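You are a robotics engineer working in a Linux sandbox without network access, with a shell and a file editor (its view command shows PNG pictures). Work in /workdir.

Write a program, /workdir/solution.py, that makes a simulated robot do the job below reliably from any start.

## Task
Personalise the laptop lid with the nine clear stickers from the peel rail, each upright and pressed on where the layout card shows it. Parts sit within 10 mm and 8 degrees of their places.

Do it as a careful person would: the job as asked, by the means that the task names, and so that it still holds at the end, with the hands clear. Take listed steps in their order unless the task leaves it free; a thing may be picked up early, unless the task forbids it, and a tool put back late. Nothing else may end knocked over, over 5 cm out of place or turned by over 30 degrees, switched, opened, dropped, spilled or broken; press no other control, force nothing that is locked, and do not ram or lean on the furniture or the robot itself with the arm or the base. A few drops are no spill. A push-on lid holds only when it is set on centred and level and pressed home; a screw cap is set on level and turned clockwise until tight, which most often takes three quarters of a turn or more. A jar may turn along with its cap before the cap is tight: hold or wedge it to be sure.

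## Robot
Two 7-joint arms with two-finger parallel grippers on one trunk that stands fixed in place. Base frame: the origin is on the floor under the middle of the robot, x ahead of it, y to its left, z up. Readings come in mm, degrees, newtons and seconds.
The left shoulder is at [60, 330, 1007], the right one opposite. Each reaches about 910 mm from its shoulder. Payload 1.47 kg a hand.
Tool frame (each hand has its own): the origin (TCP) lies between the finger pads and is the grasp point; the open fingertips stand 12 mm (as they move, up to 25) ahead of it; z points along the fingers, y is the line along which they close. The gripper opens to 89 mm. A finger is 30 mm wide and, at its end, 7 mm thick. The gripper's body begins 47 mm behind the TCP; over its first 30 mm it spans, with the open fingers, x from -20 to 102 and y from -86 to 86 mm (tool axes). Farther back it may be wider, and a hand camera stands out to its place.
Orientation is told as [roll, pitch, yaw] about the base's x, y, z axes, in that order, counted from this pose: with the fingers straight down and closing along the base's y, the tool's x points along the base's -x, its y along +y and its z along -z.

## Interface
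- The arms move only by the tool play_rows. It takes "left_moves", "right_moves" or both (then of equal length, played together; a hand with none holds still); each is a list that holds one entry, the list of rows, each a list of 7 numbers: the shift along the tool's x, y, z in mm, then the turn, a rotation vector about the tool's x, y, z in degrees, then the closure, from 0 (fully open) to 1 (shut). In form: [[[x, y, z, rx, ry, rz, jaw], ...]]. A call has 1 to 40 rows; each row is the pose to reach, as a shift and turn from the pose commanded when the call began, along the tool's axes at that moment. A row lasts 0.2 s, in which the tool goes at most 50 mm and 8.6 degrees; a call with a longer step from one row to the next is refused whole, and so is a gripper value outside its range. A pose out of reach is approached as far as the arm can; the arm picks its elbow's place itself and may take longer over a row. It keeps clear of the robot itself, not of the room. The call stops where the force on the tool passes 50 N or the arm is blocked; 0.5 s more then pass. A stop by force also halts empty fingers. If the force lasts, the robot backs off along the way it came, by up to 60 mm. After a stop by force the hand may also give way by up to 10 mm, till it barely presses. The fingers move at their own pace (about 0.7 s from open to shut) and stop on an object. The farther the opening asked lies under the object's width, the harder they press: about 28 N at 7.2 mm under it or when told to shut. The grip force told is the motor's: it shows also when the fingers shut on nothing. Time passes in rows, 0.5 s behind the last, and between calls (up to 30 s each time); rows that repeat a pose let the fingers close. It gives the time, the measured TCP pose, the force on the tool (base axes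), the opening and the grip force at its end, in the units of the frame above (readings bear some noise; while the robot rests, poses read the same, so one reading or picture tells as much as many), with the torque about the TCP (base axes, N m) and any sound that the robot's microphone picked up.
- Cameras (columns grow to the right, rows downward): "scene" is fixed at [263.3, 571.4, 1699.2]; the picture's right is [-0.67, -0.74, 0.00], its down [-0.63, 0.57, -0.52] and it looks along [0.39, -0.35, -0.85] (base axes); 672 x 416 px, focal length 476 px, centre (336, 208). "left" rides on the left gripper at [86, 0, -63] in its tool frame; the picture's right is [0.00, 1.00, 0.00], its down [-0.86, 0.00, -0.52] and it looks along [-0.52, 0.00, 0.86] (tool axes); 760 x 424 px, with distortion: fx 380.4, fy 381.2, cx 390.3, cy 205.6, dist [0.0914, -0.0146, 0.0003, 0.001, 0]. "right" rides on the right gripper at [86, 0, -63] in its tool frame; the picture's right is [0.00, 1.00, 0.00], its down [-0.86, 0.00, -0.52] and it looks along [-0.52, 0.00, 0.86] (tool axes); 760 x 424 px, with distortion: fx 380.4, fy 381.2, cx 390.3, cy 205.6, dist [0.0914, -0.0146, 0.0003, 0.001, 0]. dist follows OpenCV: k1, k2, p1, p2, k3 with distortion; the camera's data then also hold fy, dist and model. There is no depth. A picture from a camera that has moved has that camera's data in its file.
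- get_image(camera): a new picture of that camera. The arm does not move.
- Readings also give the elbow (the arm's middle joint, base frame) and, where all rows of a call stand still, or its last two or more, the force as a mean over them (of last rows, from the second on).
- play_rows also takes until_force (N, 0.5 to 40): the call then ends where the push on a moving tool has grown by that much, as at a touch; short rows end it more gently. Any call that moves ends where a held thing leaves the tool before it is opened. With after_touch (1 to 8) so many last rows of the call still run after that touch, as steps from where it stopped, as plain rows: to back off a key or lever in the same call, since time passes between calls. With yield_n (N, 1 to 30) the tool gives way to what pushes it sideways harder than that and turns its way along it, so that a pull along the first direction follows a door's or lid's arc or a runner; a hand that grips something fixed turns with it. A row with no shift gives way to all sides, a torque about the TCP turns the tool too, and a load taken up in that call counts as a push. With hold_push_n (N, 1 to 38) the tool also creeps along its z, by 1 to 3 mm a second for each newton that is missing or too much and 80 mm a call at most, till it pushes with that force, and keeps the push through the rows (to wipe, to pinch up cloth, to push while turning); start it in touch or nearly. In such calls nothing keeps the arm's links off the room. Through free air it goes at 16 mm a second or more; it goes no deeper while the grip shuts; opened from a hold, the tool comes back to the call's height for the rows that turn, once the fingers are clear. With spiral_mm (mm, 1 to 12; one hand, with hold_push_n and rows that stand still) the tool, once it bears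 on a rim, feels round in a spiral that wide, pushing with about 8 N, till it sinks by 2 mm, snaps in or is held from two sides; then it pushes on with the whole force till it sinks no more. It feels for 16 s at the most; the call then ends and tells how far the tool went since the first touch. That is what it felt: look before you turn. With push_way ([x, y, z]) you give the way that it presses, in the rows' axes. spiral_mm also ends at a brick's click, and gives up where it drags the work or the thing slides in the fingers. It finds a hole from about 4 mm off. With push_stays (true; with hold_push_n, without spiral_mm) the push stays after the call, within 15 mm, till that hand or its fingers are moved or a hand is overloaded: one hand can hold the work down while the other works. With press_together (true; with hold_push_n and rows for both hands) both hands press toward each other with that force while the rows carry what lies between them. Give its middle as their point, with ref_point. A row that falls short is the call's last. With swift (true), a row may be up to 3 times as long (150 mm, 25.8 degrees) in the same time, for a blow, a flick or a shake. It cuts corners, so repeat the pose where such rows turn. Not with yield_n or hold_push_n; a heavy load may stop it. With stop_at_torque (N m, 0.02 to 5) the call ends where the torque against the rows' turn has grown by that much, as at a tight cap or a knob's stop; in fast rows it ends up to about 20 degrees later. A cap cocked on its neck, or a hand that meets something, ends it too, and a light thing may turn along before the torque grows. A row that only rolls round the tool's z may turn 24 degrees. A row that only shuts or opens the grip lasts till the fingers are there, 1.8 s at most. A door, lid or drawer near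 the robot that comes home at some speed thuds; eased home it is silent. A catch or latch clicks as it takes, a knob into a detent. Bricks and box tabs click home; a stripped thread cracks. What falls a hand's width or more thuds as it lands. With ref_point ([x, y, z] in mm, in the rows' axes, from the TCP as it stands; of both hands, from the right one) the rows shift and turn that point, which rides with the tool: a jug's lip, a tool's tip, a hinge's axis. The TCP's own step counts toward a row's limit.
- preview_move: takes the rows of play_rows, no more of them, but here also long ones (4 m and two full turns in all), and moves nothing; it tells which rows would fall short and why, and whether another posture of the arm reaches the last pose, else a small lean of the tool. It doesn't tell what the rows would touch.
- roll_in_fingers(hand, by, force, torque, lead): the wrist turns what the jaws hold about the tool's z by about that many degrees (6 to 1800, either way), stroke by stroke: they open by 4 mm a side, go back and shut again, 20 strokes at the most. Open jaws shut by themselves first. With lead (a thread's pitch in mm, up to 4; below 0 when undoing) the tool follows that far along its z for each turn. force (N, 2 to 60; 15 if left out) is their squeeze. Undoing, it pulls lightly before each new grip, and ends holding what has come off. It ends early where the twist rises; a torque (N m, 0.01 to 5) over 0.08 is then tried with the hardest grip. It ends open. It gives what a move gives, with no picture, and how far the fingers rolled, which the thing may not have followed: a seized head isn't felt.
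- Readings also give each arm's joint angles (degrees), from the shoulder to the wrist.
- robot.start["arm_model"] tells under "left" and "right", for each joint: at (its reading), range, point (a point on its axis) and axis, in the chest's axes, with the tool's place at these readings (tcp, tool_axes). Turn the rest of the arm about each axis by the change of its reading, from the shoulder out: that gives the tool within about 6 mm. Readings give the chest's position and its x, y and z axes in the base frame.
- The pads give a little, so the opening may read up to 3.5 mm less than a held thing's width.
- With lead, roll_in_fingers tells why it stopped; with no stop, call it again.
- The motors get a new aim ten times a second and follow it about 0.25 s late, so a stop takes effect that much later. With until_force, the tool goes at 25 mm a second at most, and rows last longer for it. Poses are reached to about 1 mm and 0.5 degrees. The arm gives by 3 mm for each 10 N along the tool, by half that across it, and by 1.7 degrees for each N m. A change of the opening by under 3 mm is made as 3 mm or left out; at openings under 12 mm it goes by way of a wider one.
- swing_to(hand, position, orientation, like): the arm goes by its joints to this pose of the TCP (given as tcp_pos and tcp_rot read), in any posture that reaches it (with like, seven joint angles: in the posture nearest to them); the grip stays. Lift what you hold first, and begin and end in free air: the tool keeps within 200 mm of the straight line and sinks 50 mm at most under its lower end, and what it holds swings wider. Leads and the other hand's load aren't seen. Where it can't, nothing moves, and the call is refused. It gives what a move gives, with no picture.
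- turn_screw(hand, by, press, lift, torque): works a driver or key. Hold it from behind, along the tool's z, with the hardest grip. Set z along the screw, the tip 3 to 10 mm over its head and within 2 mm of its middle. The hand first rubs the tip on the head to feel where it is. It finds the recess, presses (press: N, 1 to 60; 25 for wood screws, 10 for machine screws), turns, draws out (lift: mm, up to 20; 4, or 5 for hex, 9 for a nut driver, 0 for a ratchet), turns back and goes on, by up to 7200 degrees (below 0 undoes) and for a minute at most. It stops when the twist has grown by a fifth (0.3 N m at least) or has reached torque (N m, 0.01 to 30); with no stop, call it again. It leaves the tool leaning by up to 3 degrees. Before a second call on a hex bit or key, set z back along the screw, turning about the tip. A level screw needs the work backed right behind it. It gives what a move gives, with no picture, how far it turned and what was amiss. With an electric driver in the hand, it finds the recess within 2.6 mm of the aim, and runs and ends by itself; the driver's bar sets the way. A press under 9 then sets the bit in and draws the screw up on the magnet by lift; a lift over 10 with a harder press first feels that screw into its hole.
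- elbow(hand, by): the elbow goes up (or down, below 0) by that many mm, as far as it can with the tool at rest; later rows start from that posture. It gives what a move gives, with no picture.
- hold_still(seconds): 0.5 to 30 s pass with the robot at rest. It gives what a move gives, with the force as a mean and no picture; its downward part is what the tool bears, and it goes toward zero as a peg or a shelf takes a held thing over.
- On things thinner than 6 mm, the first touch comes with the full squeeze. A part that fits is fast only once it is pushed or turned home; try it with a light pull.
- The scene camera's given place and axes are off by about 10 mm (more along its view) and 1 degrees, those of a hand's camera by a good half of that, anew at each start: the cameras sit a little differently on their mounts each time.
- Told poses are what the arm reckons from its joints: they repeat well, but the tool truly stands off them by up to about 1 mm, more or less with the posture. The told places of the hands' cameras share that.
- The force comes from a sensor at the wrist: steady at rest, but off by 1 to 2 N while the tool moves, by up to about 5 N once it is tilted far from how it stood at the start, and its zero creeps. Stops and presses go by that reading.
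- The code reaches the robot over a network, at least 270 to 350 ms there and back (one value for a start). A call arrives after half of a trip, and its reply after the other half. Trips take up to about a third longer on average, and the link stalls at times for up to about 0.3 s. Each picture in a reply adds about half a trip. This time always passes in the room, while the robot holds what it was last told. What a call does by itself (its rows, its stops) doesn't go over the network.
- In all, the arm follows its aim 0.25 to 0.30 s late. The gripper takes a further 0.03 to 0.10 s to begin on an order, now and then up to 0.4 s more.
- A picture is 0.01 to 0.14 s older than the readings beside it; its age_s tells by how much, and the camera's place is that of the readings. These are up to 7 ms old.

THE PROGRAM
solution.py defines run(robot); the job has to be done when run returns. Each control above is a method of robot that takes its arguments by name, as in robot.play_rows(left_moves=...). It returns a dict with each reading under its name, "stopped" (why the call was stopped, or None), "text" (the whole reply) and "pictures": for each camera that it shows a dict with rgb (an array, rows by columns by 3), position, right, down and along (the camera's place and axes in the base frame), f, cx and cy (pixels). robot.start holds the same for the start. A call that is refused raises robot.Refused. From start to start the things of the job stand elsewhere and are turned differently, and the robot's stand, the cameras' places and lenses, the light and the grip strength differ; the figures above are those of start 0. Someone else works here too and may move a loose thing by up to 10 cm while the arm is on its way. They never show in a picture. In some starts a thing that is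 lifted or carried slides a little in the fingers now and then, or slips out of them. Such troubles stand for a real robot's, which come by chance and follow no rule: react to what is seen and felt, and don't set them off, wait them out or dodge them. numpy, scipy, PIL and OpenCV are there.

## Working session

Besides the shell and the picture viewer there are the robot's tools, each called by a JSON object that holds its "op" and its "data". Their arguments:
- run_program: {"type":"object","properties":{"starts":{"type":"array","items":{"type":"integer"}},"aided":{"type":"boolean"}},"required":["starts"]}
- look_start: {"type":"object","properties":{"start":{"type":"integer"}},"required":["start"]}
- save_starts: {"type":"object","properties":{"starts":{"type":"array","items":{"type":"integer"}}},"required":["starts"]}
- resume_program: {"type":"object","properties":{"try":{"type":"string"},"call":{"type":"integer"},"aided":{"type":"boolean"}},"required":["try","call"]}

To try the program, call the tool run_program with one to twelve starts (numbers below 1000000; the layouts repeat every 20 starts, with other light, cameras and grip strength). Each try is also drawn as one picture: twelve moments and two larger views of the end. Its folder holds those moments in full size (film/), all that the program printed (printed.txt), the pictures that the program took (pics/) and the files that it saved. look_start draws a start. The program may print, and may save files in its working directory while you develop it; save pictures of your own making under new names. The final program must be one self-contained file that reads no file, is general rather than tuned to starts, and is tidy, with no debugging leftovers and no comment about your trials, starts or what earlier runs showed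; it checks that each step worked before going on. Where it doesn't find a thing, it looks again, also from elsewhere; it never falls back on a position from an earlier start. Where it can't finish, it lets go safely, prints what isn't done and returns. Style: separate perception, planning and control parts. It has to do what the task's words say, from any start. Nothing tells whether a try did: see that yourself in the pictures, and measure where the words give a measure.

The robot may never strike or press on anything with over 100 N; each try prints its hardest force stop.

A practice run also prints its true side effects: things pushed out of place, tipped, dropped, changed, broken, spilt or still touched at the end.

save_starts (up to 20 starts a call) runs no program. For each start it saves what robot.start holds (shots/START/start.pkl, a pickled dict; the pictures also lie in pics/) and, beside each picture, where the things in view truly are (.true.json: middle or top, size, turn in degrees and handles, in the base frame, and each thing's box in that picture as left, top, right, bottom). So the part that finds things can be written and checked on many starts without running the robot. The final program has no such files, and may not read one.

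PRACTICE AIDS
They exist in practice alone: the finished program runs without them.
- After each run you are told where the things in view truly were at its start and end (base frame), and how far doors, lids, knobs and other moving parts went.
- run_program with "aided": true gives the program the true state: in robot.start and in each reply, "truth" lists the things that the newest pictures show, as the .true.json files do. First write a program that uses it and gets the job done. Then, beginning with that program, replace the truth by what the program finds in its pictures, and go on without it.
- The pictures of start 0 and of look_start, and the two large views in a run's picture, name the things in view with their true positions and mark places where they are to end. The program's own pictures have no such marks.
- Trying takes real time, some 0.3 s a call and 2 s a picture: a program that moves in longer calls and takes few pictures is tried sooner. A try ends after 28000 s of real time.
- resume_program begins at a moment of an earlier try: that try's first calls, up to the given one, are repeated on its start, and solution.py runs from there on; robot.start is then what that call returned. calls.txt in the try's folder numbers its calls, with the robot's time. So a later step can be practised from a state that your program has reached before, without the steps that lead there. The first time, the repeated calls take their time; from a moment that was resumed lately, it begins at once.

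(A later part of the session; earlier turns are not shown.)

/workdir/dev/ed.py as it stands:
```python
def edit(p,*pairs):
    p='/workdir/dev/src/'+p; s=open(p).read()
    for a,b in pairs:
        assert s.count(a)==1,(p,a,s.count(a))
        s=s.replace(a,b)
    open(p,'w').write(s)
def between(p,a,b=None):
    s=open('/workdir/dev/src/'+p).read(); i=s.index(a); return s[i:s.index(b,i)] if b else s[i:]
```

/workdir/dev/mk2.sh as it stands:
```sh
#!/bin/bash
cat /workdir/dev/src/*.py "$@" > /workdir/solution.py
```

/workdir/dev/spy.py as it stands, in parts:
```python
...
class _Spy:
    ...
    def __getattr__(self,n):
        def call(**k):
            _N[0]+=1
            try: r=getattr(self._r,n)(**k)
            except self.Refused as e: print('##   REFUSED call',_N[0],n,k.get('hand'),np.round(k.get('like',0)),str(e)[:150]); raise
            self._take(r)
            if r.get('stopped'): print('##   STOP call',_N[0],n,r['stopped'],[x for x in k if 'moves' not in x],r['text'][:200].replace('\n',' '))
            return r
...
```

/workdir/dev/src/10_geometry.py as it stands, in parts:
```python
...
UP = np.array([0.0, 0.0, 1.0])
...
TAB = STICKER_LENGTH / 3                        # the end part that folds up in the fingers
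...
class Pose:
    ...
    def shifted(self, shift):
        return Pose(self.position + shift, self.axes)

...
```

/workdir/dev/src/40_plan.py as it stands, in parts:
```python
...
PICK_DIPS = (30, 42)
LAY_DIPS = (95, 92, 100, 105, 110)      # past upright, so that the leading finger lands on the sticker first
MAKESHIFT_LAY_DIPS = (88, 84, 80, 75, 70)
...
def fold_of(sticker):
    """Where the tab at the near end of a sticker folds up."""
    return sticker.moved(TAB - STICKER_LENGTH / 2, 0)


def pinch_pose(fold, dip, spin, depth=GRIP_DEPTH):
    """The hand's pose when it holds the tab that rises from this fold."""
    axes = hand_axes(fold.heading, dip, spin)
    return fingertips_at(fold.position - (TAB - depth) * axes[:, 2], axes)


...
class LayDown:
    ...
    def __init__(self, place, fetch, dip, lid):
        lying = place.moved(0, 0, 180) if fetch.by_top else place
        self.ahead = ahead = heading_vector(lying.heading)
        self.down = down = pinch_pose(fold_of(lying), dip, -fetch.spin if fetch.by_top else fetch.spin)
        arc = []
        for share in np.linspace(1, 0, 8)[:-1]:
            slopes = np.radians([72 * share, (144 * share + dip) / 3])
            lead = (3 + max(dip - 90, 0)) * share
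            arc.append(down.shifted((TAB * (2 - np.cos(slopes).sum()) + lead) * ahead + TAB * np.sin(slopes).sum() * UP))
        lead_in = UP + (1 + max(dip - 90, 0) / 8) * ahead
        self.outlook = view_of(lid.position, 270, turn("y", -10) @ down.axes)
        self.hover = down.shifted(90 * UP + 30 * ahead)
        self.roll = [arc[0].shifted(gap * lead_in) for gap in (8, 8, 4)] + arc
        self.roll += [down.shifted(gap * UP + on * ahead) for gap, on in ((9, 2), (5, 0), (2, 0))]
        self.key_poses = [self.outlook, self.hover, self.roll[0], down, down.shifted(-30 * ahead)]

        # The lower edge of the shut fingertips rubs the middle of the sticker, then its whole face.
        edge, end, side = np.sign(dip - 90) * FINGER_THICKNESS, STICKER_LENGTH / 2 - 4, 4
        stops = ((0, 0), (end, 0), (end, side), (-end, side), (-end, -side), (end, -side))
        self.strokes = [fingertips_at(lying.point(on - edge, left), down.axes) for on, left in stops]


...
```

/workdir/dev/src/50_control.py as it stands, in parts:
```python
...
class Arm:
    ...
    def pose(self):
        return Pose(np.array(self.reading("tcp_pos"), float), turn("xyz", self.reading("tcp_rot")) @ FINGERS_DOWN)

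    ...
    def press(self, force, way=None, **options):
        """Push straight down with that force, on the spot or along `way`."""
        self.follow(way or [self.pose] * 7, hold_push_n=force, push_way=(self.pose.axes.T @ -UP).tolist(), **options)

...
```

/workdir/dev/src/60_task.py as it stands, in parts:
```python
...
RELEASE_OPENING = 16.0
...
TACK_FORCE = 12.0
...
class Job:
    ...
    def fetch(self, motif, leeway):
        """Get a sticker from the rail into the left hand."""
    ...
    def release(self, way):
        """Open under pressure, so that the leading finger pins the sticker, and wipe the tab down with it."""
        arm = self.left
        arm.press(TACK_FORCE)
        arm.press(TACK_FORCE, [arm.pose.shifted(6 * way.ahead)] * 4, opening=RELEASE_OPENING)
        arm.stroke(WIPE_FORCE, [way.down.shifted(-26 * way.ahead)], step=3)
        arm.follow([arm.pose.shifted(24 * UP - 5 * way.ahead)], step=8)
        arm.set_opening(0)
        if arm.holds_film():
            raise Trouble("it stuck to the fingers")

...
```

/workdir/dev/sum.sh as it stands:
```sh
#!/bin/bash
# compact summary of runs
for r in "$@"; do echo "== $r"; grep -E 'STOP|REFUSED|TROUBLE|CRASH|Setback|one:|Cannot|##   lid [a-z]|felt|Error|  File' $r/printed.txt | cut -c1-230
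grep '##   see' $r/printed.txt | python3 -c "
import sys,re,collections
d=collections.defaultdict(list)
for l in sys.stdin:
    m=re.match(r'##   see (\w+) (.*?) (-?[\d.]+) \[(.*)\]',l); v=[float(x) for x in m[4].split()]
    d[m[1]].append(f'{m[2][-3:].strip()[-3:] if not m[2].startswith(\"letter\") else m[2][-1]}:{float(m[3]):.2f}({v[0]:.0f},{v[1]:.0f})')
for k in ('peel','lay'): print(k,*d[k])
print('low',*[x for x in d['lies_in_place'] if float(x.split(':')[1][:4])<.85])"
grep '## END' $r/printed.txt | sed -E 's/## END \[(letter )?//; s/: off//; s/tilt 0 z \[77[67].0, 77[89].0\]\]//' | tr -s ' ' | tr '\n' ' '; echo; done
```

```bash
cd /workdir/dev; python3 - <<'EOF'
from ed import edit
edit('src/40_plan.py',("LAY_DIPS = (95, 92, 100, 105, 110)      # past","LAY_DIPS = (95, 92, 100, 105)           # past"))
edit('src/60_task.py',("arm.press(TACK_FORCE, [arm.pose.shifted(6 * way.ahead)] * 4, opening=RELEASE_OPENING)","arm.press(TACK_FORCE, [arm.pose.shifted(-2 * way.ahead)] * 5, opening=RELEASE_OPENING)"))
EOF
./mk2.sh; cat t9.py; cat layouts.py | head -20; time python3 t9.py 2>&1 | cut -c1-220
```

```text
from ev import *
from layouts import *
st=pickle.load(open('/workdir/shots/0/start.pkl','rb')); K={s:Kinematics(st,s) for s in('left','right')}
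print([K[s].posture(meeting_poses(s)) for s in K])
for s in range(20):
    T=truth(s); t=time.time()
    rail=Spot(np.array(T['sticker peel rail']['centre'])*[1,1,0]+810*UP,T['sticker peel rail']['yaw']+90)
    lap=Spot(np.array(T['laptop']['centre'])*[1,1,0]+777.5*UP,T['laptop']['yaw']-90); lid=lap.moved(20.5,22); o=[]
    for i,k in enumerate(ORDER):
        place=lap.moved(TARGET[k][1],-TARGET[k][0])
        try:
            f=plan_fetch(K,rail.moved(-38,200-50*i),place,lid,()); w=plan_lay_down(K['left'],place,f,lid,LAY_DIPS+MAKESHIFT_LAY_DIPS)
            o.append(f"{f.side[0]}{f.dip}{'+' if f.spin>0 else '-'}{np.degrees(np.arctan2(-w.hover.axes[2,2],w.hover.axes[:,2]@w.ahead)):.0f}")
        except Trouble as e: o.append('NONE')
    print(s,lap.position[:2],rail.position[:2],' '.join(o),round(time.time()-t),flush=True)
import json,glob,numpy as np
ORDER=['letter n','sun','letter d','letter r','fir','letter e','letter o','mountain','letter i']
TARGET={'fir':(-135.4,31.4),'sun':(115.9,70.2),'mountain':(115.9,7),'letter r':(-126.8,-79),'letter i':(-84.5,-79),'letter d':(-42,-79),'letter e':(1,-79),'letter o':(84.3,-79),'letter n':(127.5,-79)}
def truth(s):
    T={}
    for f in glob.glob(f'/workdir/shots/{s}/pics/*.true.json'):
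        for t in json.load(open(f))['things']: T[t['name']]=t
    return T
[array([   2.06,    5.2 ,  -10.46,  141.54,   86.27,   99.56, -146.67]), array([   5.04,   -4.77,  -11.46,  141.28,   81.26,   90.06, -136.84])]
0 [645. 335.] [ 628. -111.] l30+95 l30+92 l30+95 l30+95 l30+95 l30+95 l30+95 l30+95 l30+95 3
1 [695. 285.] [ 693. -179.] l30+95 r30+100 l30+95 l30+95 l30+92 l30+95 l30+95 r30+95 r30+95 11
2 [645. 235.] [ 611. -207.] l30+95 r30+95 l30+95 l30+95 l30+95 l30+95 l30+95 r30+95 r30+95 8
3 [695. 335.] [ 638. -166.] l30+95 r30+100 l30+95 l30+95 r30+95 l30+95 l30+95 l30+95 l30+95 11
4 [645. 185.] [ 574. -244.] l30+95 r30+95 l30+95 l30+95 l30+95 l30+95 l42+95 r30+95 r30+95 9
5 [645. 335.] [ 601. -110.] l30+95 l30+92 l30+95 l30+95 l30+95 l30+95 l30+95 l30+95 l30+95 4
6 [695. 285.] [ 631. -185.] l30+95 r30+100 l30+95 l30+95 l30+92 l30+95 r30+95 r30+95 r30+95 11
7 [695. 335.] [ 639. -130.] l30+95 r30+100 l30+95 l30+95 r30+95 l30+95 l30+95 l30+95 r30+95 13
8 [645. 335.] [ 520. -136.] l30+95 l30+92 l30+95 l30+95 l30+95 l30+95 l42+95 r30+95 r42+95 4
9 [596. 273.] [ 581. -212.] l30+95 l30+95 l30+95 l30+95 l30+95 l30+95 l30+95 l42+95 r30+95 3
10 [695. 285.] [ 648. -166.] l30+95 r30+100 l30+95 l30+95 l30+92 l30+95 l30+95 l30+92 r30+95 9
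11 [645. 335.] [ 573. -146.] l30+95 l30+92 l30+95 l30+95 l30+95 l30+95 l42+95 l42+95 r30+95 4
12 [645. 285.] [ 616. -150.] l30+95 l30-92 l30+95 l30+95 l30+95 l30+95 l30+95 l30+95 l30+95 5
13 [695. 335.] [ 625. -164.] l30+95 r30+100 l30+95 l30+95 r30+95 l30+95 l30+95 l30+95 r30+95 13
14 [695. 285.] [ 653. -177.] l30+95 r30+100 l30+95 l30+95 l30+92 l30+95 r30+95 r30+95 r30+95 11
15 [695. 335.] [ 625. -155.] l30+95 r30+100 l30+95 l30+95 r30+95 l30+95 l30+95 l30+95 r30+95 14
16 [695. 235.] [ 664. -229.] l30+95 r30+105 l30+95 l30+95 l30+92 l30+95 l30+95 r30+95 r30+95 10
17 [645. 335.] [ 565. -144.] l30+95 l30+92 l30+95 l30+95 l30+95 l30+95 l30+95 l42+95 r30+95 3
18 [695. 285.] [ 618. -213.] l30+95 r30+100 l30+95 l30+95 l30+92 l30+95 l30+95 l42+92 r30+95 9
19 [695. 335.] [ 613. -117.] l30+95 r30+100 l30+95 l30+95 r30+95 l30+95 l30+95 l30+95 l30+95 12Traceback (most recent call last):
  File "<stdin>", line 2, in <module>
  File "/workdir/dev/ed.py", line 2, in edit
    p='/workdir/dev/src/'+p; s=open(p).read()
                               ~~~~^^^
FileNotFoundError: [Errno 2] No such file or directory: '/workdir/dev/src/src/40_plan.py'

real	2m51.036s
user	2m49.141s
sys	0m0.182s
```

```bash
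cd /workdir/dev; python3 - <<'EOF'
from ed import edit
edit('40_plan.py',("LAY_DIPS = (95, 92, 100, 105, 110)      # past","LAY_DIPS = (95, 92, 100, 105)           # past"),
("""        self.down = down = pinch_pose(fold_of(lying), dip, -fetch.spin if fetch.by_top else fetch.spin)
        arc = []
        for share in np.linspace(1, 0, 8)[:-1]:
            slopes = np.radians([72 * share, (144 * share + dip) / 3])
            lead = (3 + max(dip - 90, 0)) * share
            arc.append(down.shifted((TAB * (2 - np.cos(slopes).sum()) + lead) * ahead + TAB * np.sin(slopes).sum() * UP))
        lead_in = UP + (1 + max(dip - 90, 0) / 8) * ahead
""","""        fold, spin = fold_of(lying), -fetch.spin if fetch.by_top else fetch.spin
        self.down = down = pinch_pose(fold, dip, spin)

        # The free end meets the lid nearly upright and on its way back, so that it bends the right way.
        first_dip, arc = min(dip, LAY_DIPS[0]), []
        lean = max(first_dip - 90, 0)
        for share in np.linspace(1, 0, 8)[:-1]:
            held_at = dip + (first_dip - dip) * share
            slopes = np.radians([72 * share, (144 * share + held_at) / 3])
            on = TAB * (2 - np.cos(slopes).sum()) + (3 + lean) * share
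            arc.append(pinch_pose(fold, held_at, spin).shifted(on * ahead + TAB * np.sin(slopes).sum() * UP))
        lead_in = UP + (1 + lean / 8) * ahead
"""))
edit('60_task.py',("arm.press(TACK_FORCE, [arm.pose.shifted(6 * way.ahead)] * 4, opening=RELEASE_OPENING)","arm.press(TACK_FORCE, [arm.pose.shifted(-2 * way.ahead)] * 5, opening=RELEASE_OPENING)"))
EOF
./mk2.sh; sed 's/for s in range(20)/for s in (1,3,16)/' t9.py > t9b.py; time python3 t9b.py 2>&1 | cut -c1-220; ./sum.sh ../runs/023_* | grep -E '^(lay|==|low)'
```

```text
[array([   2.06,    5.2 ,  -10.46,  141.54,   86.27,   99.56, -146.67]), array([   5.04,   -4.77,  -11.46,  141.28,   81.26,   90.06, -136.84])]
1 [695. 285.] [ 693. -179.] l30+95 r30+100 l30+95 l30+95 l30+92 l30+95 l30+95 r30+95 r30+95 10
3 [695. 335.] [ 638. -166.] l30+95 r30+100 l30+95 l30+95 r30+95 l30+95 l30+95 l30+95 l30+95 13
16 [695. 235.] [ 664. -229.] l30+95 r30+105 l30+95 l30+95 l30+92 l30+95 l30+95 r30+95 r30+95 11
== ../runs/023_start14
lay i:0.96(-2,0) ain:0.95(-0,-5) ain:0.95(0,1) o:0.96(0,-2) e:0.86(2,2) fir:0.51(1,-2) r:0.88(1,0) d:0.87(1,3) sun:0.92(-1,0) n:0.87(1,2)
low n:0.83(2,1) r:0.54(2,-0) i:0.72(9,-1) ain:0.65(6,2) n:0.48(-7,1) o:0.64(1,-3) o:0.77(2,-4)
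== ../runs/023_start16
lay i:0.97(1,2) ain:0.87(-1,-1) o:0.90(1,1) e:0.88(0,1) fir:0.76(0,-0) r:0.82(1,0) d:0.82(1,0) sun:0.91(1,-2) n:0.86(2,-1)
low i:0.78(4,2) r:0.62(7,1) ain:0.63(5,1) n:0.56(-5,-2) o:0.83(-0,1)
== ../runs/023_start3
lay i:0.93(0,-1) ain:0.89(0,-1) o:0.92(-0,0) e:0.88(-0,2) fir:0.80(-1,1) r:0.89(0,1) d:0.90(-1,-0) sun:0.87(-1,-1) n:0.89(-0,1)
low o:0.82(2,0) n:0.80(2,-0) r:0.52(-3,1) i:0.77(1,-1) ain:0.67(3,0) o:0.67(-1,1) n:0.51(-6,-0) o:0.80(0,0)
== ../runs/023_start4
lay i:0.97(-2,-1) ain:0.89(-1,-3) o:0.90(0,-0) e:0.88(0,0) fir:0.75(3,-3) r:0.86(0,-1) d:0.88(0,0) sun:0.80(1,1) n:0.88(0,-0)
low i:0.83(1,-2) ain:0.77(2,-0) r:0.68(1,-0) e:0.77(1,-0) n:0.51(-9,-0) o:0.79(0,-0) e:0.69(0,-1)
== ../runs/023_start6
lay i:0.97(-1,-2) ain:0.93(-1,-4) o:0.96(-0,-0) e:0.88(0,1) fir:0.85(-0,-1) r:0.85(-0,-1) d:0.89(0,0) sun:0.92(-1,-1) n:0.89(0,0)
low ain:0.66(4,-1) i:0.81(2,-2) r:0.62(1,1) n:0.55(-8,0) o:0.79(-1,-2)
== ../runs/023_start8
lay i:0.96(-1,0) ain:0.96(-1,-3) o:0.91(-1,-2) e:0.89(-0,-0) fir:0.84(2,-3) r:0.89(0,-1) d:0.89(0,0) sun:0.88(-0,-1) n:0.89(1,-1)
low ain:0.72(3,-2) r:0.82(-1,0) o:0.76(-4,-1) n:0.54(-6,-1)
real	0m35.780s
user	0m34.982s
sys	0m0.198s
```

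```bash
cd /workdir/dev; sed -i "s/            except self.Refused as e: print('##   REFUSED call',_N\[0\],/            except self.Refused as e: _N[0]-=1; print('##   REFUSED call',_N[0],/" spy.py; ./mk2.sh spy.py; python3 -c "import ast;ast.parse(open('/workdir/solution.py').read())"
```

```text
(no output)
```

{"op": "run_program", "data": {"starts": [102,107,110,112,113,116,118,111], "aided": true}}

```text
start 102: the program ran to its end; ended at 695 s after 320 calls; force stops 0; side effects: none; picture: runs/029_start102/film.png
truly, at the start (base frame, mm): laptop middle [645.0, 235.0, 753.0], turned 90.0 degrees; clear letter n sticker middle [591.0, -5.0, 810.0], turned -95.0 degrees; clear sun sticker middle [587.0, -54.0, 810.0], turned -95.0 degrees; clear letter d sticker middle [582.0, -104.0, 810.0], turned -95.0 degrees; clear letter r sticker middle [578.0, -154.0, 810.0], turned -95.0 degrees; clear fir sticker middle [573.0, -204.0, 810.0], turned -95.0 degrees; clear letter e sticker middle [569.0, -254.0, 810.0], turned -95.0 degrees; clear letter o sticker middle [564.0, -303.0, 810.0], turned -95.0 degrees; clear mountain sticker middle [560.0, -353.0, 810.0], turned -95.0 degrees; clear letter i sticker middle [556.0, -403.0, 810.0], turned -95.0 degrees; sticker peel rail middle [611.0, -207.0, 775.0], turned -95.0 degrees; laptop lid middle [646.0, 235.0, 772.0], turned to -0.0 degrees (shut 0.0, open 100.0); motorbike sticker middle [666.0, 257.0, 778.0], turned -81.0 degrees; backing of the hello sticker middle [772.0, -260.0, 740.0], turned -77.0 degrees; clear hello sticker middle [774.0, -269.0, 740.0], turned -77.0 degrees; backing of the explore sticker middle [762.0, -422.0, 740.0], turned -97.0 degrees
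truly, at the end (base frame, mm): laptop middle [645.0, 235.0, 753.0], turned 90.0 degrees; clear letter n sticker middle [568.0, 107.0, 778.0], turned -89.0 degrees; clear sun sticker middle [716.0, 121.0, 778.0], turned -90.0 degrees; clear letter d sticker middle [567.0, 278.0, 778.0], turned -90.0 degrees; clear letter r sticker middle [568.0, 362.0, 778.0], turned -90.0 degrees; clear fir sticker middle [677.0, 372.0, 778.0], turned -90.0 degrees; clear letter e sticker middle [567.0, 235.0, 778.0], turned -90.0 degrees; clear letter o sticker middle [568.0, 152.0, 778.0], turned -90.0 degrees; clear mountain sticker middle [653.0, 119.0, 778.0], turned -90.0 degrees; clear letter i sticker middle [567.0, 321.0, 778.0], turned -90.0 degrees; motorbike sticker middle [666.0, 257.0, 778.0], turned -81.0 degrees; laptop lid middle [646.0, 235.0, 772.0], turned to -0.0 degrees (shut 0.0, open 100.0)
truly, parts that move: laptop lid turns from 0 (shut) to 100 (open) degrees: -0 at the start, -0 to -0 on the way, -0 at the end; printer tray extension slides from 0 (shut) to 82 (open) mm: 0 at the start, 0 to 0 on the way, 0 at the end; printer paper flap turns from 0 (shut) to 90 (open) degrees: 90 at the start, 90 to 90 on the way, 90 at the end; printer power button slides from 0 (shut) to 2 (open) mm: -0 at the start, -0 to -0 on the way, -0 at the end; printer copy button slides from 0 (shut) to 2 (open) mm: -0 at the start, -0 to -0 on the way, -0 at the end; printer scan button slides from 0 (shut) to 2 (open) mm: -0 at the start, -0 to -0 on the way, -0 at the end; printer test button slides from 0 (shut) to 2 (open) mm: -0 at the start, -0 to -0 on the way, -0 at the end; printer stop button slides from 0 (shut) to 2 (open) mm: -0 at the start, -0 to -0 on the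 way, -0 at the end

start 107: the program ran to its end; ended at 724 s after 316 calls; force stops 0; side effects: none; picture: runs/029_start107/film.png
truly, at the start (base frame, mm): laptop middle [695.0, 335.0, 753.0], turned 90.0 degrees; clear letter n sticker middle [599.0, 70.0, 810.0], turned -89.0 degrees; clear sun sticker middle [599.0, 20.0, 810.0], turned -89.0 degrees; clear letter d sticker middle [600.0, -30.0, 810.0], turned -89.0 degrees; clear letter r sticker middle [601.0, -80.0, 810.0], turned -89.0 degrees; clear fir sticker middle [601.0, -130.0, 810.0], turned -89.0 degrees; clear letter e sticker middle [602.0, -180.0, 810.0], turned -89.0 degrees; clear letter o sticker middle [603.0, -230.0, 810.0], turned -89.0 degrees; clear mountain sticker middle [604.0, -280.0, 810.0], turned -89.0 degrees; clear letter i sticker middle [604.0, -330.0, 810.0], turned -89.0 degrees; sticker peel rail middle [639.0, -130.0, 775.0], turned -89.0 degrees
truly, at the end (base frame, mm): laptop middle [695.0, 335.0, 753.0], turned 90.0 degrees; clear letter n sticker middle [618.0, 208.0, 778.0], turned -91.0 degrees; clear sun sticker middle [768.0, 221.0, 778.0], turned -90.0 degrees; clear letter d sticker middle [617.0, 379.0, 778.0], turned -90.0 degrees; clear letter r sticker middle [618.0, 464.0, 778.0], turned -90.0 degrees; clear fir sticker middle [728.0, 474.0, 778.0], turned -90.0 degrees; clear letter e sticker middle [617.0, 335.0, 778.0], turned -90.0 degrees; clear letter o sticker middle [618.0, 252.0, 778.0], turned -90.0 degrees; clear mountain sticker middle [703.0, 219.0, 778.0], turned -90.0 degrees; clear letter i sticker middle [618.0, 421.0, 778.0], turned -90.0 degrees; motorbike sticker middle [716.0, 357.0, 778.0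], turned -81.0 degrees; laptop lid middle [696.0, 335.0, 772.0], turned to -0.0 degrees (shut 0.0, open 100.0)
truly, parts that move: laptop lid turns from 0 (shut) to 100 (open) degrees: -0 at the start, -0 to 0.2 on the way, -0 at the end; printer tray extension slides from 0 (shut) to 82 (open) mm: 0 at the start, 0 to 0 on the way, 0 at the end; printer paper flap turns from 0 (shut) to 90 (open) degrees: 90 at the start, 90 to 90 on the way, 90 at the end; printer power button slides from 0 (shut) to 2 (open) mm: -0 at the start, -0 to -0 on the way, -0 at the end; printer copy button slides from 0 (shut) to 2 (open) mm: -0 at the start, -0 to -0 on the way, -0 at the end; printer scan button slides from 0 (shut) to 2 (open) mm: -0 at the start, -0 to -0 on the way, -0 at the end; printer test button slides from 0 (shut) to 2 (open) mm: -0 at the start, -0 to -0 on the way, -0 at the end

start 110: the program ran to its end; ended at 640 s after 311 calls; force stops 0; side effects: none; picture: runs/029_start110/film.png
truly, at the start (base frame, mm): laptop middle [695.0, 285.0, 753.0], turned 90.0 degrees; clear letter n sticker middle [634.0, 37.0, 810.0], turned -97.0 degrees; clear sun sticker middle [628.0, -13.0, 810.0], turned -97.0 degrees; clear letter d sticker middle [622.0, -62.0, 810.0], turned -97.0 degrees; clear letter r sticker middle [616.0, -112.0, 810.0], turned -97.0 degrees; clear fir sticker middle [610.0, -162.0, 810.0], turned -97.0 degrees; clear letter e sticker middle [604.0, -211.0, 810.0], turned -97.0 degrees; clear letter o sticker middle [598.0, -261.0, 810.0], turned -97.0 degrees; clear mountain sticker middle [593.0, -310.0, 810.0], turned -97.0 degrees; clear letter i sticker middle [587.0, -360.0, 810.0], turned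 -97.0 degrees; sticker peel rail middle [648.0, -166.0, 775.0], turned -97.0 degrees; laptop lid middle [696.0, 285.0, 772.0], turned to -0.0 degrees (shut 0.0, open 100.0); motorbike sticker middle [716.0, 307.0, 778.0], turned -81.0 degrees
truly, at the end (base frame, mm): laptop middle [695.0, 285.0, 753.0], turned 90.0 degrees; clear letter n sticker middle [617.0, 158.0, 778.0], turned -91.0 degrees; clear sun sticker middle [766.0, 170.0, 778.0], turned -90.0 degrees; clear letter d sticker middle [617.0, 329.0, 778.0], turned -90.0 degrees; clear letter r sticker middle [617.0, 411.0, 778.0], turned -90.0 degrees; clear fir sticker middle [728.0, 421.0, 778.0], turned -90.0 degrees; clear letter e sticker middle [617.0, 284.0, 778.0], turned -90.0 degrees; clear letter o sticker middle [617.0, 203.0, 778.0], turned -90.0 degrees; clear mountain sticker middle [701.0, 169.0, 778.0], turned -90.0 degrees; clear letter i sticker middle [615.0, 369.0, 778.0], turned -90.0 degrees; motorbike sticker middle [716.0, 307.0, 778.0], turned -81.0 degrees; laptop lid middle [696.0, 285.0, 772.0], turned to -0.0 degrees (shut 0.0, open 100.0); layout card middle [925.0, 390.0, 829.0], turned -88.0 degrees
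truly, parts that move: laptop lid turns from 0 (shut) to 100 (open) degrees: -0 at the start, -0 to -0 on the way, -0 at the end; printer tray extension slides from 0 (shut) to 82 (open) mm: 0 at the start, 0 to 0 on the way, 0 at the end; printer paper flap turns from 0 (shut) to 90 (open) degrees: 90 at the start, 90 to 90 on the way, 90 at the end; printer power button slides from 0 (shut) to 2 (open) mm: -0 at the start, -0 to -0 on the way, -0 at the end; printer copy button slides from 0 (shut) to 2 (open) mm: -0 at the start, -0 to -0 on the way, -0 at the end; printer scan button slides from 0 (shut) to 2 (open) mm: -0 at the start, -0 to -0 on the way, -0 at the end; printer test button slides from 0 (shut) to 2 (open) mm: -0 at the start, -0 to -0 on the way, -0 at the end

start 112: the program ran to its end; ended at 582 s after 287 calls; force stops 0; side effects: none; picture: runs/029_start112/film.png
truly, at the start (base frame, mm): laptop middle [645.0, 285.0, 753.0], turned 90.0 degrees; clear letter n sticker middle [620.0, 54.0, 810.0], turned -102.0 degrees; clear sun sticker middle [610.0, 5.0, 810.0], turned -102.0 degrees; clear letter d sticker middle [600.0, -44.0, 810.0], turned -102.0 degrees; clear letter r sticker middle [590.0, -93.0, 810.0], turned -102.0 degrees; clear fir sticker middle [580.0, -142.0, 810.0], turned -102.0 degrees; clear letter e sticker middle [570.0, -191.0, 810.0], turned -102.0 degrees; clear letter o sticker middle [560.0, -240.0, 810.0], turned -102.0 degrees; clear mountain sticker middle [550.0, -289.0, 810.0], turned -102.0 degrees; clear letter i sticker middle [540.0, -338.0, 810.0], turned -102.0 degrees; laptop lid middle [646.0, 285.0, 772.0], turned to -0.0 degrees (shut 0.0, open 100.0); motorbike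 sticker middle [666.0, 308.0, 778.0], turned -81.0 degrees; sticker peel rail middle [616.0, -149.0, 775.0], turned -102.0 degrees
truly, at the end (base frame, mm): laptop middle [645.0, 285.0, 753.0], turned 90.0 degrees; clear letter n sticker middle [567.0, 157.0, 778.0], turned -90.0 degrees; clear sun sticker middle [717.0, 170.0, 778.0], turned -90.0 degrees; clear letter d sticker middle [567.0, 329.0, 778.0], turned -90.0 degrees; clear letter r sticker middle [567.0, 412.0, 778.0], turned -90.0 degrees; clear fir sticker middle [676.0, 421.0, 778.0], turned -90.0 degrees; clear letter e sticker middle [567.0, 285.0, 778.0], turned -90.0 degrees; clear letter o sticker middle [567.0, 202.0, 778.0], turned -90.0 degrees; clear mountain sticker middle [653.0, 169.0, 778.0], turned -90.0 degrees; clear letter i sticker middle [567.0, 373.0, 778.0], turned -91.0 degrees; motorbike sticker middle [666.0, 307.0, 778.0], turned -81.0 degrees; laptop lid middle [646.0, 285.0, 772.0], turned to -0.0 degrees (shut 0.0, open 100.0)
truly, parts that move: laptop lid turns from 0 (shut) to 100 (open) degrees: -0 at the start, -0 to -0 on the way, -0 at the end; printer tray extension slides from 0 (shut) to 82 (open) mm: 0 at the start, 0 to 0 on the way, 0 at the end; printer paper flap turns from 0 (shut) to 90 (open) degrees: 90 at the start, 90 to 90 on the way, 90 at the end; printer power button slides from 0 (shut) to 2 (open) mm: -0 at the start, -0 to -0 on the way, -0 at the end; printer copy button slides from 0 (shut) to 2 (open) mm: -0 at the start, -0 to -0 on the way, -0 at the end; printer scan button slides from 0 (shut) to 2 (open) mm: -0 at the start, -0 to -0 on the way, -0 at the end; printer test button slides from 0 (shut) to 2 (open) mm: -0 at the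 start, -0 to -0 on the way, -0 at the end; printer stop button slides from 0 (shut) to 2 (open) mm: -0 at the start, -0 to -0 on the way, -0 at the end

start 113: the program ran to its end; ended at 737 s after 328 calls; force stops 0; side effects: none; picture: runs/029_start113/film.png
truly, at the start (base frame, mm): laptop middle [695.0, 335.0, 753.0], turned 90.0 degrees; clear letter n sticker middle [585.0, 35.0, 810.0], turned -89.0 degrees; clear sun sticker middle [586.0, -15.0, 810.0], turned -89.0 degrees; clear letter d sticker middle [586.0, -65.0, 810.0], turned -89.0 degrees; clear letter r sticker middle [587.0, -114.0, 810.0], turned -89.0 degrees; clear fir sticker middle [587.0, -164.0, 810.0], turned -89.0 degrees; clear letter e sticker middle [588.0, -214.0, 810.0], turned -89.0 degrees; clear letter o sticker middle [588.0, -264.0, 810.0], turned -89.0 degrees; clear mountain sticker middle [589.0, -314.0, 810.0], turned -89.0 degrees; clear letter i sticker middle [589.0, -364.0, 810.0], turned -89.0 degrees; sticker peel rail middle [625.0, -164.0, 775.0], turned -89.0 degrees; laptop lid middle [696.0, 335.0, 772.0], turned to -0.0 degrees (shut 0.0, open 100.0); motorbike sticker middle [716.0, 357.0, 778.0], turned -81.0 degrees
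truly, at the end (base frame, mm): laptop middle [695.0, 335.0, 753.0], turned 90.0 degrees; clear letter n sticker middle [617.0, 208.0, 778.0], turned -90.0 degrees; clear sun sticker middle [765.0, 221.0, 778.0], turned -90.0 degrees; clear letter d sticker middle [617.0, 378.0, 778.0], turned -90.0 degrees; clear letter r sticker middle [617.0, 462.0, 778.0], turned -90.0 degrees; clear fir sticker middle [727.0, 472.0, 778.0], turned -90.0 degrees; clear letter e sticker middle [617.0, 335.0, 778.0], turned -90.0 degrees; clear letter o sticker middle [616.0, 252.0, 778.0], turned -90.0 degrees; clear mountain sticker middle [702.0, 220.0, 778.0], turned -90.0 degrees; clear letter i sticker middle [617.0, 419.0, 778.0], turned -90.0 degrees; motorbike sticker middle [715.0, 357.0, 778.0], turned -81.0 degrees; laptop lid middle [696.0, 335.0, 772.0], turned to -0.0 degrees (shut 0.0, open 100.0)
truly, parts that move: laptop lid turns from 0 (shut) to 100 (open) degrees: -0 at the start, -0 to -0 on the way, -0 at the end; printer tray extension slides from 0 (shut) to 82 (open) mm: 0 at the start, 0 to 0 on the way, 0 at the end; printer paper flap turns from 0 (shut) to 90 (open) degrees: 90 at the start, 90 to 90 on the way, 90 at the end; printer power button slides from 0 (shut) to 2 (open) mm: -0 at the start, -0 to -0 on the way, -0 at the end; printer copy button slides from 0 (shut) to 2 (open) mm: -0 at the start, -0 to -0 on the way, -0 at the end; printer scan button slides from 0 (shut) to 2 (open) mm: -0 at the start, -0 to -0 on the way, -0 at the end

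start 116: the program ran to its end; ended at 696 s after 314 calls; force stops 0; side effects: none; picture: runs/029_start116/film.png
truly, at the start (base frame, mm): laptop middle [695.0, 235.0, 753.0], turned 90.0 degrees; clear letter n sticker middle [650.0, -26.0, 810.0], turned -96.0 degrees; clear sun sticker middle [644.0, -76.0, 810.0], turned -96.0 degrees; clear letter d sticker middle [638.0, -126.0, 810.0], turned -96.0 degrees; clear letter r sticker middle [633.0, -175.0, 810.0], turned -96.0 degrees; clear fir sticker middle [627.0, -225.0, 810.0], turned -96.0 degrees; clear letter e sticker middle [621.0, -275.0, 810.0], turned -96.0 degrees; clear letter o sticker middle [616.0, -324.0, 810.0], turned -96.0 degrees; clear mountain sticker middle [610.0, -374.0, 810.0], turned -96.0 degrees; clear letter i sticker middle [604.0, -424.0, 810.0], turned -96.0 degrees
truly, at the end (base frame, mm): laptop middle [695.0, 235.0, 753.0], turned 90.0 degrees; clear letter n sticker middle [617.0, 108.0, 778.0], turned -90.0 degrees; clear sun sticker middle [766.0, 120.0, 778.0], turned -90.0 degrees; clear letter d sticker middle [617.0, 279.0, 778.0], turned -90.0 degrees; clear letter r sticker middle [617.0, 361.0, 778.0], turned -90.0 degrees; clear fir sticker middle [728.0, 371.0, 778.0], turned -90.0 degrees; clear letter e sticker middle [617.0, 234.0, 778.0], turned -90.0 degrees; clear letter o sticker middle [617.0, 152.0, 778.0], turned -90.0 degrees; clear mountain sticker middle [704.0, 123.0, 778.0], turned -90.0 degrees; clear letter i sticker middle [617.0, 319.0, 778.0], turned -90.0 degrees; motorbike sticker middle [716.0, 257.0, 778.0], turned -81.0 degrees; laptop lid middle [696.0, 235.0, 772.0], turned to -0.0 degrees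 (shut 0.0, open 100.0)
truly, parts that move: laptop lid turns from 0 (shut) to 100 (open) degrees: -0 at the start, -0 to -0 on the way, -0 at the end; printer tray extension slides from 0 (shut) to 82 (open) mm: 0 at the start, 0 to 0 on the way, 0 at the end; printer paper flap turns from 0 (shut) to 90 (open) degrees: 90 at the start, 90 to 90 on the way, 90 at the end; printer power button slides from 0 (shut) to 2 (open) mm: -0 at the start, -0 to -0 on the way, -0 at the end; printer copy button slides from 0 (shut) to 2 (open) mm: -0 at the start, -0 to -0 on the way, -0 at the end; printer scan button slides from 0 (shut) to 2 (open) mm: -0 at the start, -0 to -0 on the way, -0 at the end; printer test button slides from 0 (shut) to 2 (open) mm: -0 at the start, -0 to -0 on the way, -0 at the end

start 118: the program ran to its end; ended at 840 s after 341 calls; force stops 1, the hardest at 50 N; side effects: none; picture: runs/029_start118/film.png
truly, at the start (base frame, mm): laptop middle [695.0, 285.0, 753.0], turned 90.0 degrees; clear letter n sticker middle [611.0, -10.0, 810.0], turned -99.0 degrees; clear sun sticker middle [604.0, -59.0, 810.0], turned -99.0 degrees; clear letter d sticker middle [596.0, -109.0, 810.0], turned -99.0 degrees; clear letter r sticker middle [588.0, -158.0, 810.0], turned -99.0 degrees; clear fir sticker middle [581.0, -208.0, 810.0], turned -99.0 degrees; clear letter e sticker middle [573.0, -257.0, 810.0], turned -99.0 degrees; clear letter o sticker middle [565.0, -307.0, 810.0], turned -99.0 degrees; clear mountain sticker middle [558.0, -356.0, 810.0], turned -99.0 degrees; clear letter i sticker middle [550.0, -405.0, 810.0], turned -99.0 degrees; laptop lid middle [696.0, 285.0, 772.0], turned to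 -0.0 degrees (shut 0.0, open 100.0); sticker peel rail middle [618.0, -213.0, 775.0], turned -99.0 degrees; motorbike sticker middle [716.0, 307.0, 778.0], turned -81.0 degrees
truly, at the end (base frame, mm): laptop middle [756.0, 310.0, 753.0], turned 115.0 degrees; clear letter n sticker middle [739.0, 161.0, 778.0], turned -65.0 degrees; clear letter d sticker middle [668.0, 317.0, 778.0], turned -66.0 degrees; clear letter r sticker middle [632.0, 391.0, 778.0], turned -65.0 degrees; clear fir sticker middle [729.0, 446.0, 778.0], turned -65.0 degrees; clear letter e sticker middle [685.0, 278.0, 778.0], turned -66.0 degrees; clear letter o sticker middle [720.0, 203.0, 778.0], turned -65.0 degrees; clear mountain sticker middle [809.0, 211.0, 778.0], turned -66.0 degrees; clear letter i sticker middle [650.0, 354.0, 778.0], turned -66.0 degrees; motorbike sticker middle [765.0, 339.0, 778.0], turned -56.0 degrees; laptop lid middle [757.0, 310.0, 772.0], turned to -0.0 degrees (shut 0.0, open 100.0)
truly, parts that move: laptop lid turns from 0 (shut) to 100 (open) degrees: -0 at the start, -0 to -0 on the way, -0 at the end; printer tray extension slides from 0 (shut) to 82 (open) mm: 0 at the start, 0 to 0 on the way, 0 at the end; printer paper flap turns from 0 (shut) to 90 (open) degrees: 90 at the start, 90 to 90 on the way, 90 at the end; printer power button slides from 0 (shut) to 2 (open) mm: -0 at the start, -0 to -0 on the way, -0 at the end; printer copy button slides from 0 (shut) to 2 (open) mm: -0 at the start, -0 to -0 on the way, -0 at the end; printer scan button slides from 0 (shut) to 2 (open) mm: -0 at the start, -0 to -0 on the way, -0 at the end; printer test button slides from 0 (shut) to 2 (open) mm: -0 at the start, -0 to -0 on the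 way, -0 at the end; printer stop button slides from 0 (shut) to 2 (open) mm: -0 at the start, -0 to -0 on the way, -0 at the end

start 111: the program ran to its end; ended at 609 s after 289 calls; force stops 0; side effects: none; picture: runs/029_start111/film.png
truly, at the start (base frame, mm): laptop middle [645.0, 335.0, 753.0], turned 90.0 degrees; clear letter n sticker middle [519.0, 50.0, 810.0], turned -85.0 degrees; clear sun sticker middle [523.0, 1.0, 810.0], turned -85.0 degrees; clear letter d sticker middle [527.0, -49.0, 810.0], turned -85.0 degrees; clear letter r sticker middle [531.0, -99.0, 810.0], turned -85.0 degrees; clear fir sticker middle [535.0, -149.0, 810.0], turned -85.0 degrees; clear letter e sticker middle [539.0, -199.0, 810.0], turned -85.0 degrees; clear letter o sticker middle [543.0, -249.0, 810.0], turned -85.0 degrees; clear mountain sticker middle [548.0, -298.0, 810.0], turned -85.0 degrees; clear letter i sticker middle [552.0, -348.0, 810.0], turned -85.0 degrees; sticker peel rail middle [573.0, -146.0, 775.0], turned -85.0 degrees; laptop lid middle [646.0, 335.0, 772.0], turned to -0.0 degrees (shut 0.0, open 100.0); motorbike sticker middle [666.0, 357.0, 778.0], turned -81.0 degrees; backing of the hello sticker middle [772.0, -160.0, 740.0], turned -77.0 degrees; clear hello sticker middle [774.0, -169.0, 740.0], turned -77.0 degrees; printer scan button middle [861.0, -8.0, 913.0], slid to -0.0 (shut 0.0, open 2.0)
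truly, at the end (base frame, mm): laptop middle [645.0, 335.0, 753.0], turned 90.0 degrees; clear letter n sticker middle [565.0, 208.0, 778.0], turned -90.0 degrees; clear sun sticker middle [716.0, 218.0, 778.0], turned -90.0 degrees; clear letter d sticker middle [567.0, 379.0, 778.0], turned -90.0 degrees; clear letter r sticker middle [567.0, 462.0, 778.0], turned -91.0 degrees; clear fir sticker middle [675.0, 472.0, 778.0], turned -90.0 degrees; clear letter e sticker middle [566.0, 334.0, 778.0], turned -90.0 degrees; clear letter o sticker middle [566.0, 252.0, 778.0], turned -90.0 degrees; clear mountain sticker middle [649.0, 221.0, 778.0], turned -90.0 degrees; clear letter i sticker middle [566.0, 421.0, 778.0], turned -90.0 degrees; laptop lid middle [646.0, 335.0, 772.0], turned to -0.0 degrees (shut 0.0, open 100.0); motorbike sticker middle [666.0, 357.0, 778.0], turned -81.0 degrees
truly, parts that move: laptop lid turns from 0 (shut) to 100 (open) degrees: -0 at the start, -0 to -0 on the way, -0 at the end; printer scan button slides from 0 (shut) to 2 (open) mm: -0 at the start, -0 to -0 on the way, -0 at the end; printer power button slides from 0 (shut) to 2 (open) mm: -0 at the start, -0 to -0 on the way, -0 at the end; printer tray extension slides from 0 (shut) to 82 (open) mm: 0 at the start, 0 to 0 on the way, 0 at the end; printer paper flap turns from 0 (shut) to 90 (open) degrees: 90 at the start, 90 to 90 on the way, 90 at the end; printer copy button slides from 0 (shut) to 2 (open) mm: -0 at the start, -0 to -0 on the way, -0 at the end; printer stop button slides from 0 (shut) to 2 (open) mm: -0 at the start, -0 to -0 on the way, -0 at the end
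```

```bash
cd /workdir/dev; ./sum.sh ../runs/029_* | grep -v -E '^(REFUSED|##   REFUSED|peel|low|##   felt)' | cut -c1-330
```

```text
== ../runs/029_start102
##   lid tick_off 993 [-0.6  0.  -0.8]
##   lid hover_over 1084 [ 0.7 -0.2  0.8]
##   STOP call 293 play_rows stopped in row 7 (left hand): the held thing left the tool; the commanded pose is now the measured one [] clock: 647.4 left_tcp_pos: [549.2, -1.1, 938.9] left_tcp_rot: [-59.8, -0.1, 84.9] left_wrist_fo
Done: all 9 stickers are pressed on where the card shows them.
lay i:0.97(-0,2) ain:0.92(1,-2) o:0.88(2,1) e:0.88(1,1) fir:0.52(3,-2) r:0.84(2,-0) d:0.88(0,0) sun:0.94(0,0) n:0.89(1,-1)
fir [0.6 1.6 0. ]  sun [0.8 1.9 0. ]  mountain [ 1. -0.1 0. ]  r [2. 0.2 0. ]  i [1. 1.5 0. ]  d [1. 1. 0.]  e [1. 1. 0.]  o [2. 1.3 0. ]  n [ 2. -0.5 1. ]  
== ../runs/029_start107
Done: all 9 stickers are pressed on where the card shows them.
lay i:0.96(-0,0) ain:0.89(2,-1) o:0.91(2,1) e:0.85(1,0) fir:0.86(0,2) r:0.88(0,2) d:0.88(0,1) sun:0.90(1,0) n:0.89(2,-0)
fir [1.6 3.6 0. ]  sun [2.8 1.9 0. ]  mountain [ 1. -0.1 0. ]  r [2. 2.2 0. ]  i [2. 1.5 0. ]  d [1. 2. 0.] tilt 0 z [778.0, 778.0]] e [1. 1. 0.]  o [2. 1.3 0. ]  n [ 2. 0.5 -1. ]  
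== ../runs/029_start110
##   lid hover_over 1088 None
##   lid tick_off 993 None
##   lid hover_over 1088 [-0.1 -1.7  0. ]
##   lid tick_off 993 [-0.5  1.7  0. ]
Done: all 9 stickers are pressed on where the card shows them.
lay i:0.97(-0,-0) ain:0.90(0,-0) o:0.91(0,1) e:0.89(-0,-0) fir:0.84(2,-1) r:0.90(0,-2) d:0.88(1,1) sun:0.92(-0,-1) n:0.90(0,0)
fir [1.6 0.6 0. ]  sun [0.8 0.9 0. ]  mountain [-1. -0.1 0. ]  r [ 1. -0.8 0. ]  i [-1. -0.5 0. ]  d [1. 2. 0.]  e [1. 0. 0.]  o [1. 2.3 0. ]  n [ 1. 0.5 -1. ]  
== ../runs/029_start111
##   lid hover_over 1088 None
##   lid tick_off 993 None
Done: all 9 stickers are pressed on where the card shows them.
lay i:0.97(-0,1) ain:0.80(-0,0) o:0.92(0,0) e:0.90(-0,-1) fir:0.85(1,-0) r:0.90(1,-1) d:0.90(1,1) sun:0.86(1,-2) n:0.90(0,-1)
fir [-1.4 1.6 0. ]  sun [ 0.8 -1.1 0. ]  mountain [-3. 1.9 0. ]  r [ 1. 0.2 -1. ]  i [0. 1.5 0. ]  d [1. 2. 0.]  e [0. 0. 0.]  o [0. 1.3 0. ]  n [-1. 0.5 0. ]  
== ../runs/029_start112
##   STOP call 42 play_rows stopped in row 6 (left hand): the held thing left the tool; the commanded pose is now the measured one [] clock: 108.0 left_tcp_pos: [515.9, -332.2, 905.9] left_tcp_rot: [-60.1, 0.2, 78.4] left_wrist_fo
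##   TROUBLE in peel the left hand did not reach its pose
Setback with the sticker for -70 mm across and -98 mm up from the lid's print: the left hand did not reach its pose.
Done: all 9 stickers are pressed on where the card shows them.
lay i:0.90(0,3) ain:0.89(1,-1) o:0.91(1,0) e:0.89(1,0) fir:0.78(4,-2) r:0.89(1,-1) d:0.90(1,1) sun:0.85(1,-0) n:0.89(1,-1)
fir [-0.4 0.6 0. ]  sun [1.8 0.9 0. ]  mountain [ 1. -0.1 0. ]  r [1. 0.2 0. ]  i [ 1. 3.5 -1. ]  d [1. 2. 0.]  e [1. 1. 0.]  o [1. 1.3 0. ]  n [ 1. -0.5 0. ]  
== ../runs/029_start113
##   TROUBLE in read_card the views of the layout card disagree
Done: all 9 stickers are pressed on where the card shows them.
lay i:0.96(-1,-1) ain:0.67(3,1) o:0.87(0,-0) e:0.82(1,1) fir:0.94(1,0) r:0.87(1,-0) d:0.83(0,1) sun:0.91(-1,1) n:0.86(2,0)
fir [0.6 1.6 0. ]  sun [-0.2 1.9 0. ]  mountain [0. 0.9 0. ]  r [1. 0.2 0. ]  i [ 1. -0.5 0. ]  d [1. 1. 0.]  e [1. 1. 0.]  o [0. 1.3 0. ]  n [1. 0.5 0. ]  
== ../runs/029_start116
Done: all 9 stickers are pressed on where the card shows them.
lay i:0.91(-0,0) ain:0.76(0,1) o:0.92(0,0) e:0.89(0,1) fir:0.85(2,-1) r:0.89(0,-1) d:0.90(0,2) sun:0.92(0,0) n:0.89(0,-0)
fir [1.6 0.6 0. ]  sun [0.8 0.9 0. ]  mountain [2. 3.9 0. ]  r [ 1. -0.8 0. ]  i [ 1. -0.5 0. ]  d [1. 2. 0.]  e [1. 0. 0.]  o [1. 1.3 0. ]  n [1. 0.5 0. ]  
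== ../runs/029_start118
##   lid hover_over 1088 None
##   lid tick_off 993 None
##   STOP call 202 play_rows stopped in row 11 (left hand): the force on the tool passed its limit at 50 N (the readings are from after the stop); the commanded pose is now the measured one ['until_force'] clock: 453.2 left_tcp_po
##   lid hover_over 1084 [52.5 33.4 24.7]
Setback with the sticker for +131 mm across and +50 mm up from the lid's print: neither hand can reach it.
Setback with the sticker for +131 mm across and +50 mm up from the lid's print: neither hand can reach it.
Setback with the sticker for +131 mm across and +50 mm up from the lid's print: neither hand can reach it.
Setback with the sticker for +131 mm across and +50 mm up from the lid's print: neither hand can reach it.
Setback with the sticker for +131 mm across and +50 mm up from the lid's print: neither hand can reach it.
Not done: the sticker for +131 mm across and +50 mm up from the lid's print was not put on.
lay i:0.96(-0,-1) ain:0.85(-0,0) o:0.90(1,2) e:0.90(0,2) fir:0.82(3,-2) r:0.97(0,-11) r:0.96(-0,-2) d:0.93(0,1) n:0.93(-1,-0)
fir [ 1.6 -0.7 0. ] tilt 0 z [778.0, 778.0]] sun [-364.8 -153.9 -34. ] tilt 0 z [810.0, 810.0]] mountain [-0.8 3.8 -1. ] tilt 0 z [778.0, 778.0]] r [ 0.8 -1. 0. ] tilt 0 z [778.0, 778.0]] i [ 1.5 0.2 -1. ] tilt 0 z [778.0, 778.0]] d [ 2.2 1.5 -1. ] tilt 0 z [778.0, 778.0]] e [ 1.1 2. -1. ] tilt 0 z [778.0, 778.0]] o [1.2 2.5 0. 
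```

```bash
cd /workdir/runs; grep -h '^##' 029_start118/printed.txt | sed -n '/call 17[0-9]/,/call 25[0-9]/p' | cut -c1-200; sed -n 194,208p 029_start118/calls.txt | tr '\n' ';'; ls 029_start118/pics | grep png | tr '\n' ' ' | cut -c1-900
```

```text
## peel call 170 t 390.6 w 0.3 38.1 [fir: off [-155.4 -628.4   -9. ] tilt 31 z [907.0, 934.0]]
##   Fetch(side='left', dip=30, spin=90)
##   lid hover_over 1088 None
##   see lay fir 0.82 [ 2.7 -2.1  6. ]
## lay call 177 t 402.6 w 0.3 38.1 [fir: off [ 8.6 -0.4  0. ] tilt 6 z [777.0, 797.0]]
## release call 182 t 412.9 w 0.0 38.1 [fir: off [ 0.6 -0.4  0. ] tilt 0 z [777.0, 778.0]]
## rub_down call 187 t 426.0 w 0.0 38.1 [fir: off [ 0.6 -0.4  0. ] tilt 0 z [777.0, 778.0]]
##   lid tick_off 993 None
##   see lies_in_place fir 0.98 [ 1.  -0.1  0. ]
##   see peel letter r 0.98 [-0.   0.4  0. ]
## peel call 196 t 441.1 w 0.3 38.1 [letter r: off [ -40.  -568.8   -9. ] tilt 31 z [905.0, 932.0]]
##   Fetch(side='left', dip=30, spin=90)
##   STOP call 202 play_rows stopped in row 11 (left hand): the force on the tool passed its limit at 50 N (the readings are from after the stop); the commanded pose is now the measured one ['until_fo
##   see lay letter r 0.97 [  0.4 -11.4  -3. ]
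##   lid hover_over 1084 [52.5 33.4 24.7]
##   see lay letter r 0.96 [-0.2 -2.3  0. ]
## lay call 214 t 471.6 w 0.3 38.1 [letter r: off [ 9.8 -0.7  0. ] tilt 0 z [778.0, 795.0]]
## release call 219 t 481.7 w 0.0 38.1 [letter r: off [ 0.8 -1.   0. ] tilt 0 z [778.0, 778.0]]
## rub_down call 224 t 494.5 w 0.0 38.1 [letter r: off [ 0.8 -1.   0. ] tilt 0 z [778.0, 778.0]]
##   see lies_in_place letter r 0.62 [-0.4 -1.6  3. ]
##   see lies_in_place letter r 1.0 [-0.9 -1.8  0. ]
##   see peel letter d 0.98 [0.2 0.2 0. ]
## peel call 234 t 510.7 w 0.3 38.1 [letter d: off [-253.1 -347.2  -34. ] tilt 31 z [905.0, 933.0]]
##   Fetch(side='left', dip=30, spin=90)
##   see lay letter d 0.93 [ 0.4  1.1 -6. ]
## lay call 242 t 524.3 w 0.3 38.1 [letter d: off [10.2  2.2  0. ] tilt 12 z [778.0, 799.0]]
## release call 247 t 535.4 w 0.0 38.1 [letter d: off [2.2 1.5 0. ] tilt 0 z [778.0, 778.0]]
## rub_down call 252 t 548.3 w 0.0 38.1 [letter d: off [2.2 1.5 0. ] tilt 0 z [778.0, 778.0]]
194 437.3 s play_rows;195 438.7 s play_rows;196 441.1 s play_rows;197 444.6 s swing_to;198 444.9 s get_image;199 447.2 s play_rows;200 447.6 s get_image;201 449.4 s play_rows;202 453.2 s play_rows;203 453.5 s get_image;204 457.7 s play_rows;205 458.9 s play_rows;206 460.4 s swing_to;207 460.7 s get_image;208 463.0 s swing_to;000_left.png 000_right.png 000_scene.png 004_left.png 007_left.png 010_left.png 013_left.png 016_left.png 018_left.png 021_left.png 023_left.png 026_left.png 028_left.png 040_left.png 043_left.png 045_left.png 048_left.png 055_left.png 073_left.png 075_left.png 079_left.png 093_left.png 101_left.png 117_left.png 119_left.png 123_left.png 137_left.png 142_left.png 148_left.png 150_left.png 153_left.png 166_left.png 171_left.png 177_left.png 180_left.png 183_left.png 195_left.png 201_left.png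 207_left.png 209_left.png 213_left.png 225_left.png 230_left.png 235_left.png 238_left.png 241_left.png 245_left.png 247_left.png 249_left.png 253_left.png 264_left.png 267_left.png 271_left.png 276_left.png 279_left.png 283_left.png 294_left.png 296_left.png 300_left.png 302_left.png 304_left.png 307_left.png 309_left.png 312_left.png 314_left.png 316_left.png 319_left.png 321_left.png 323_left.png 3
```

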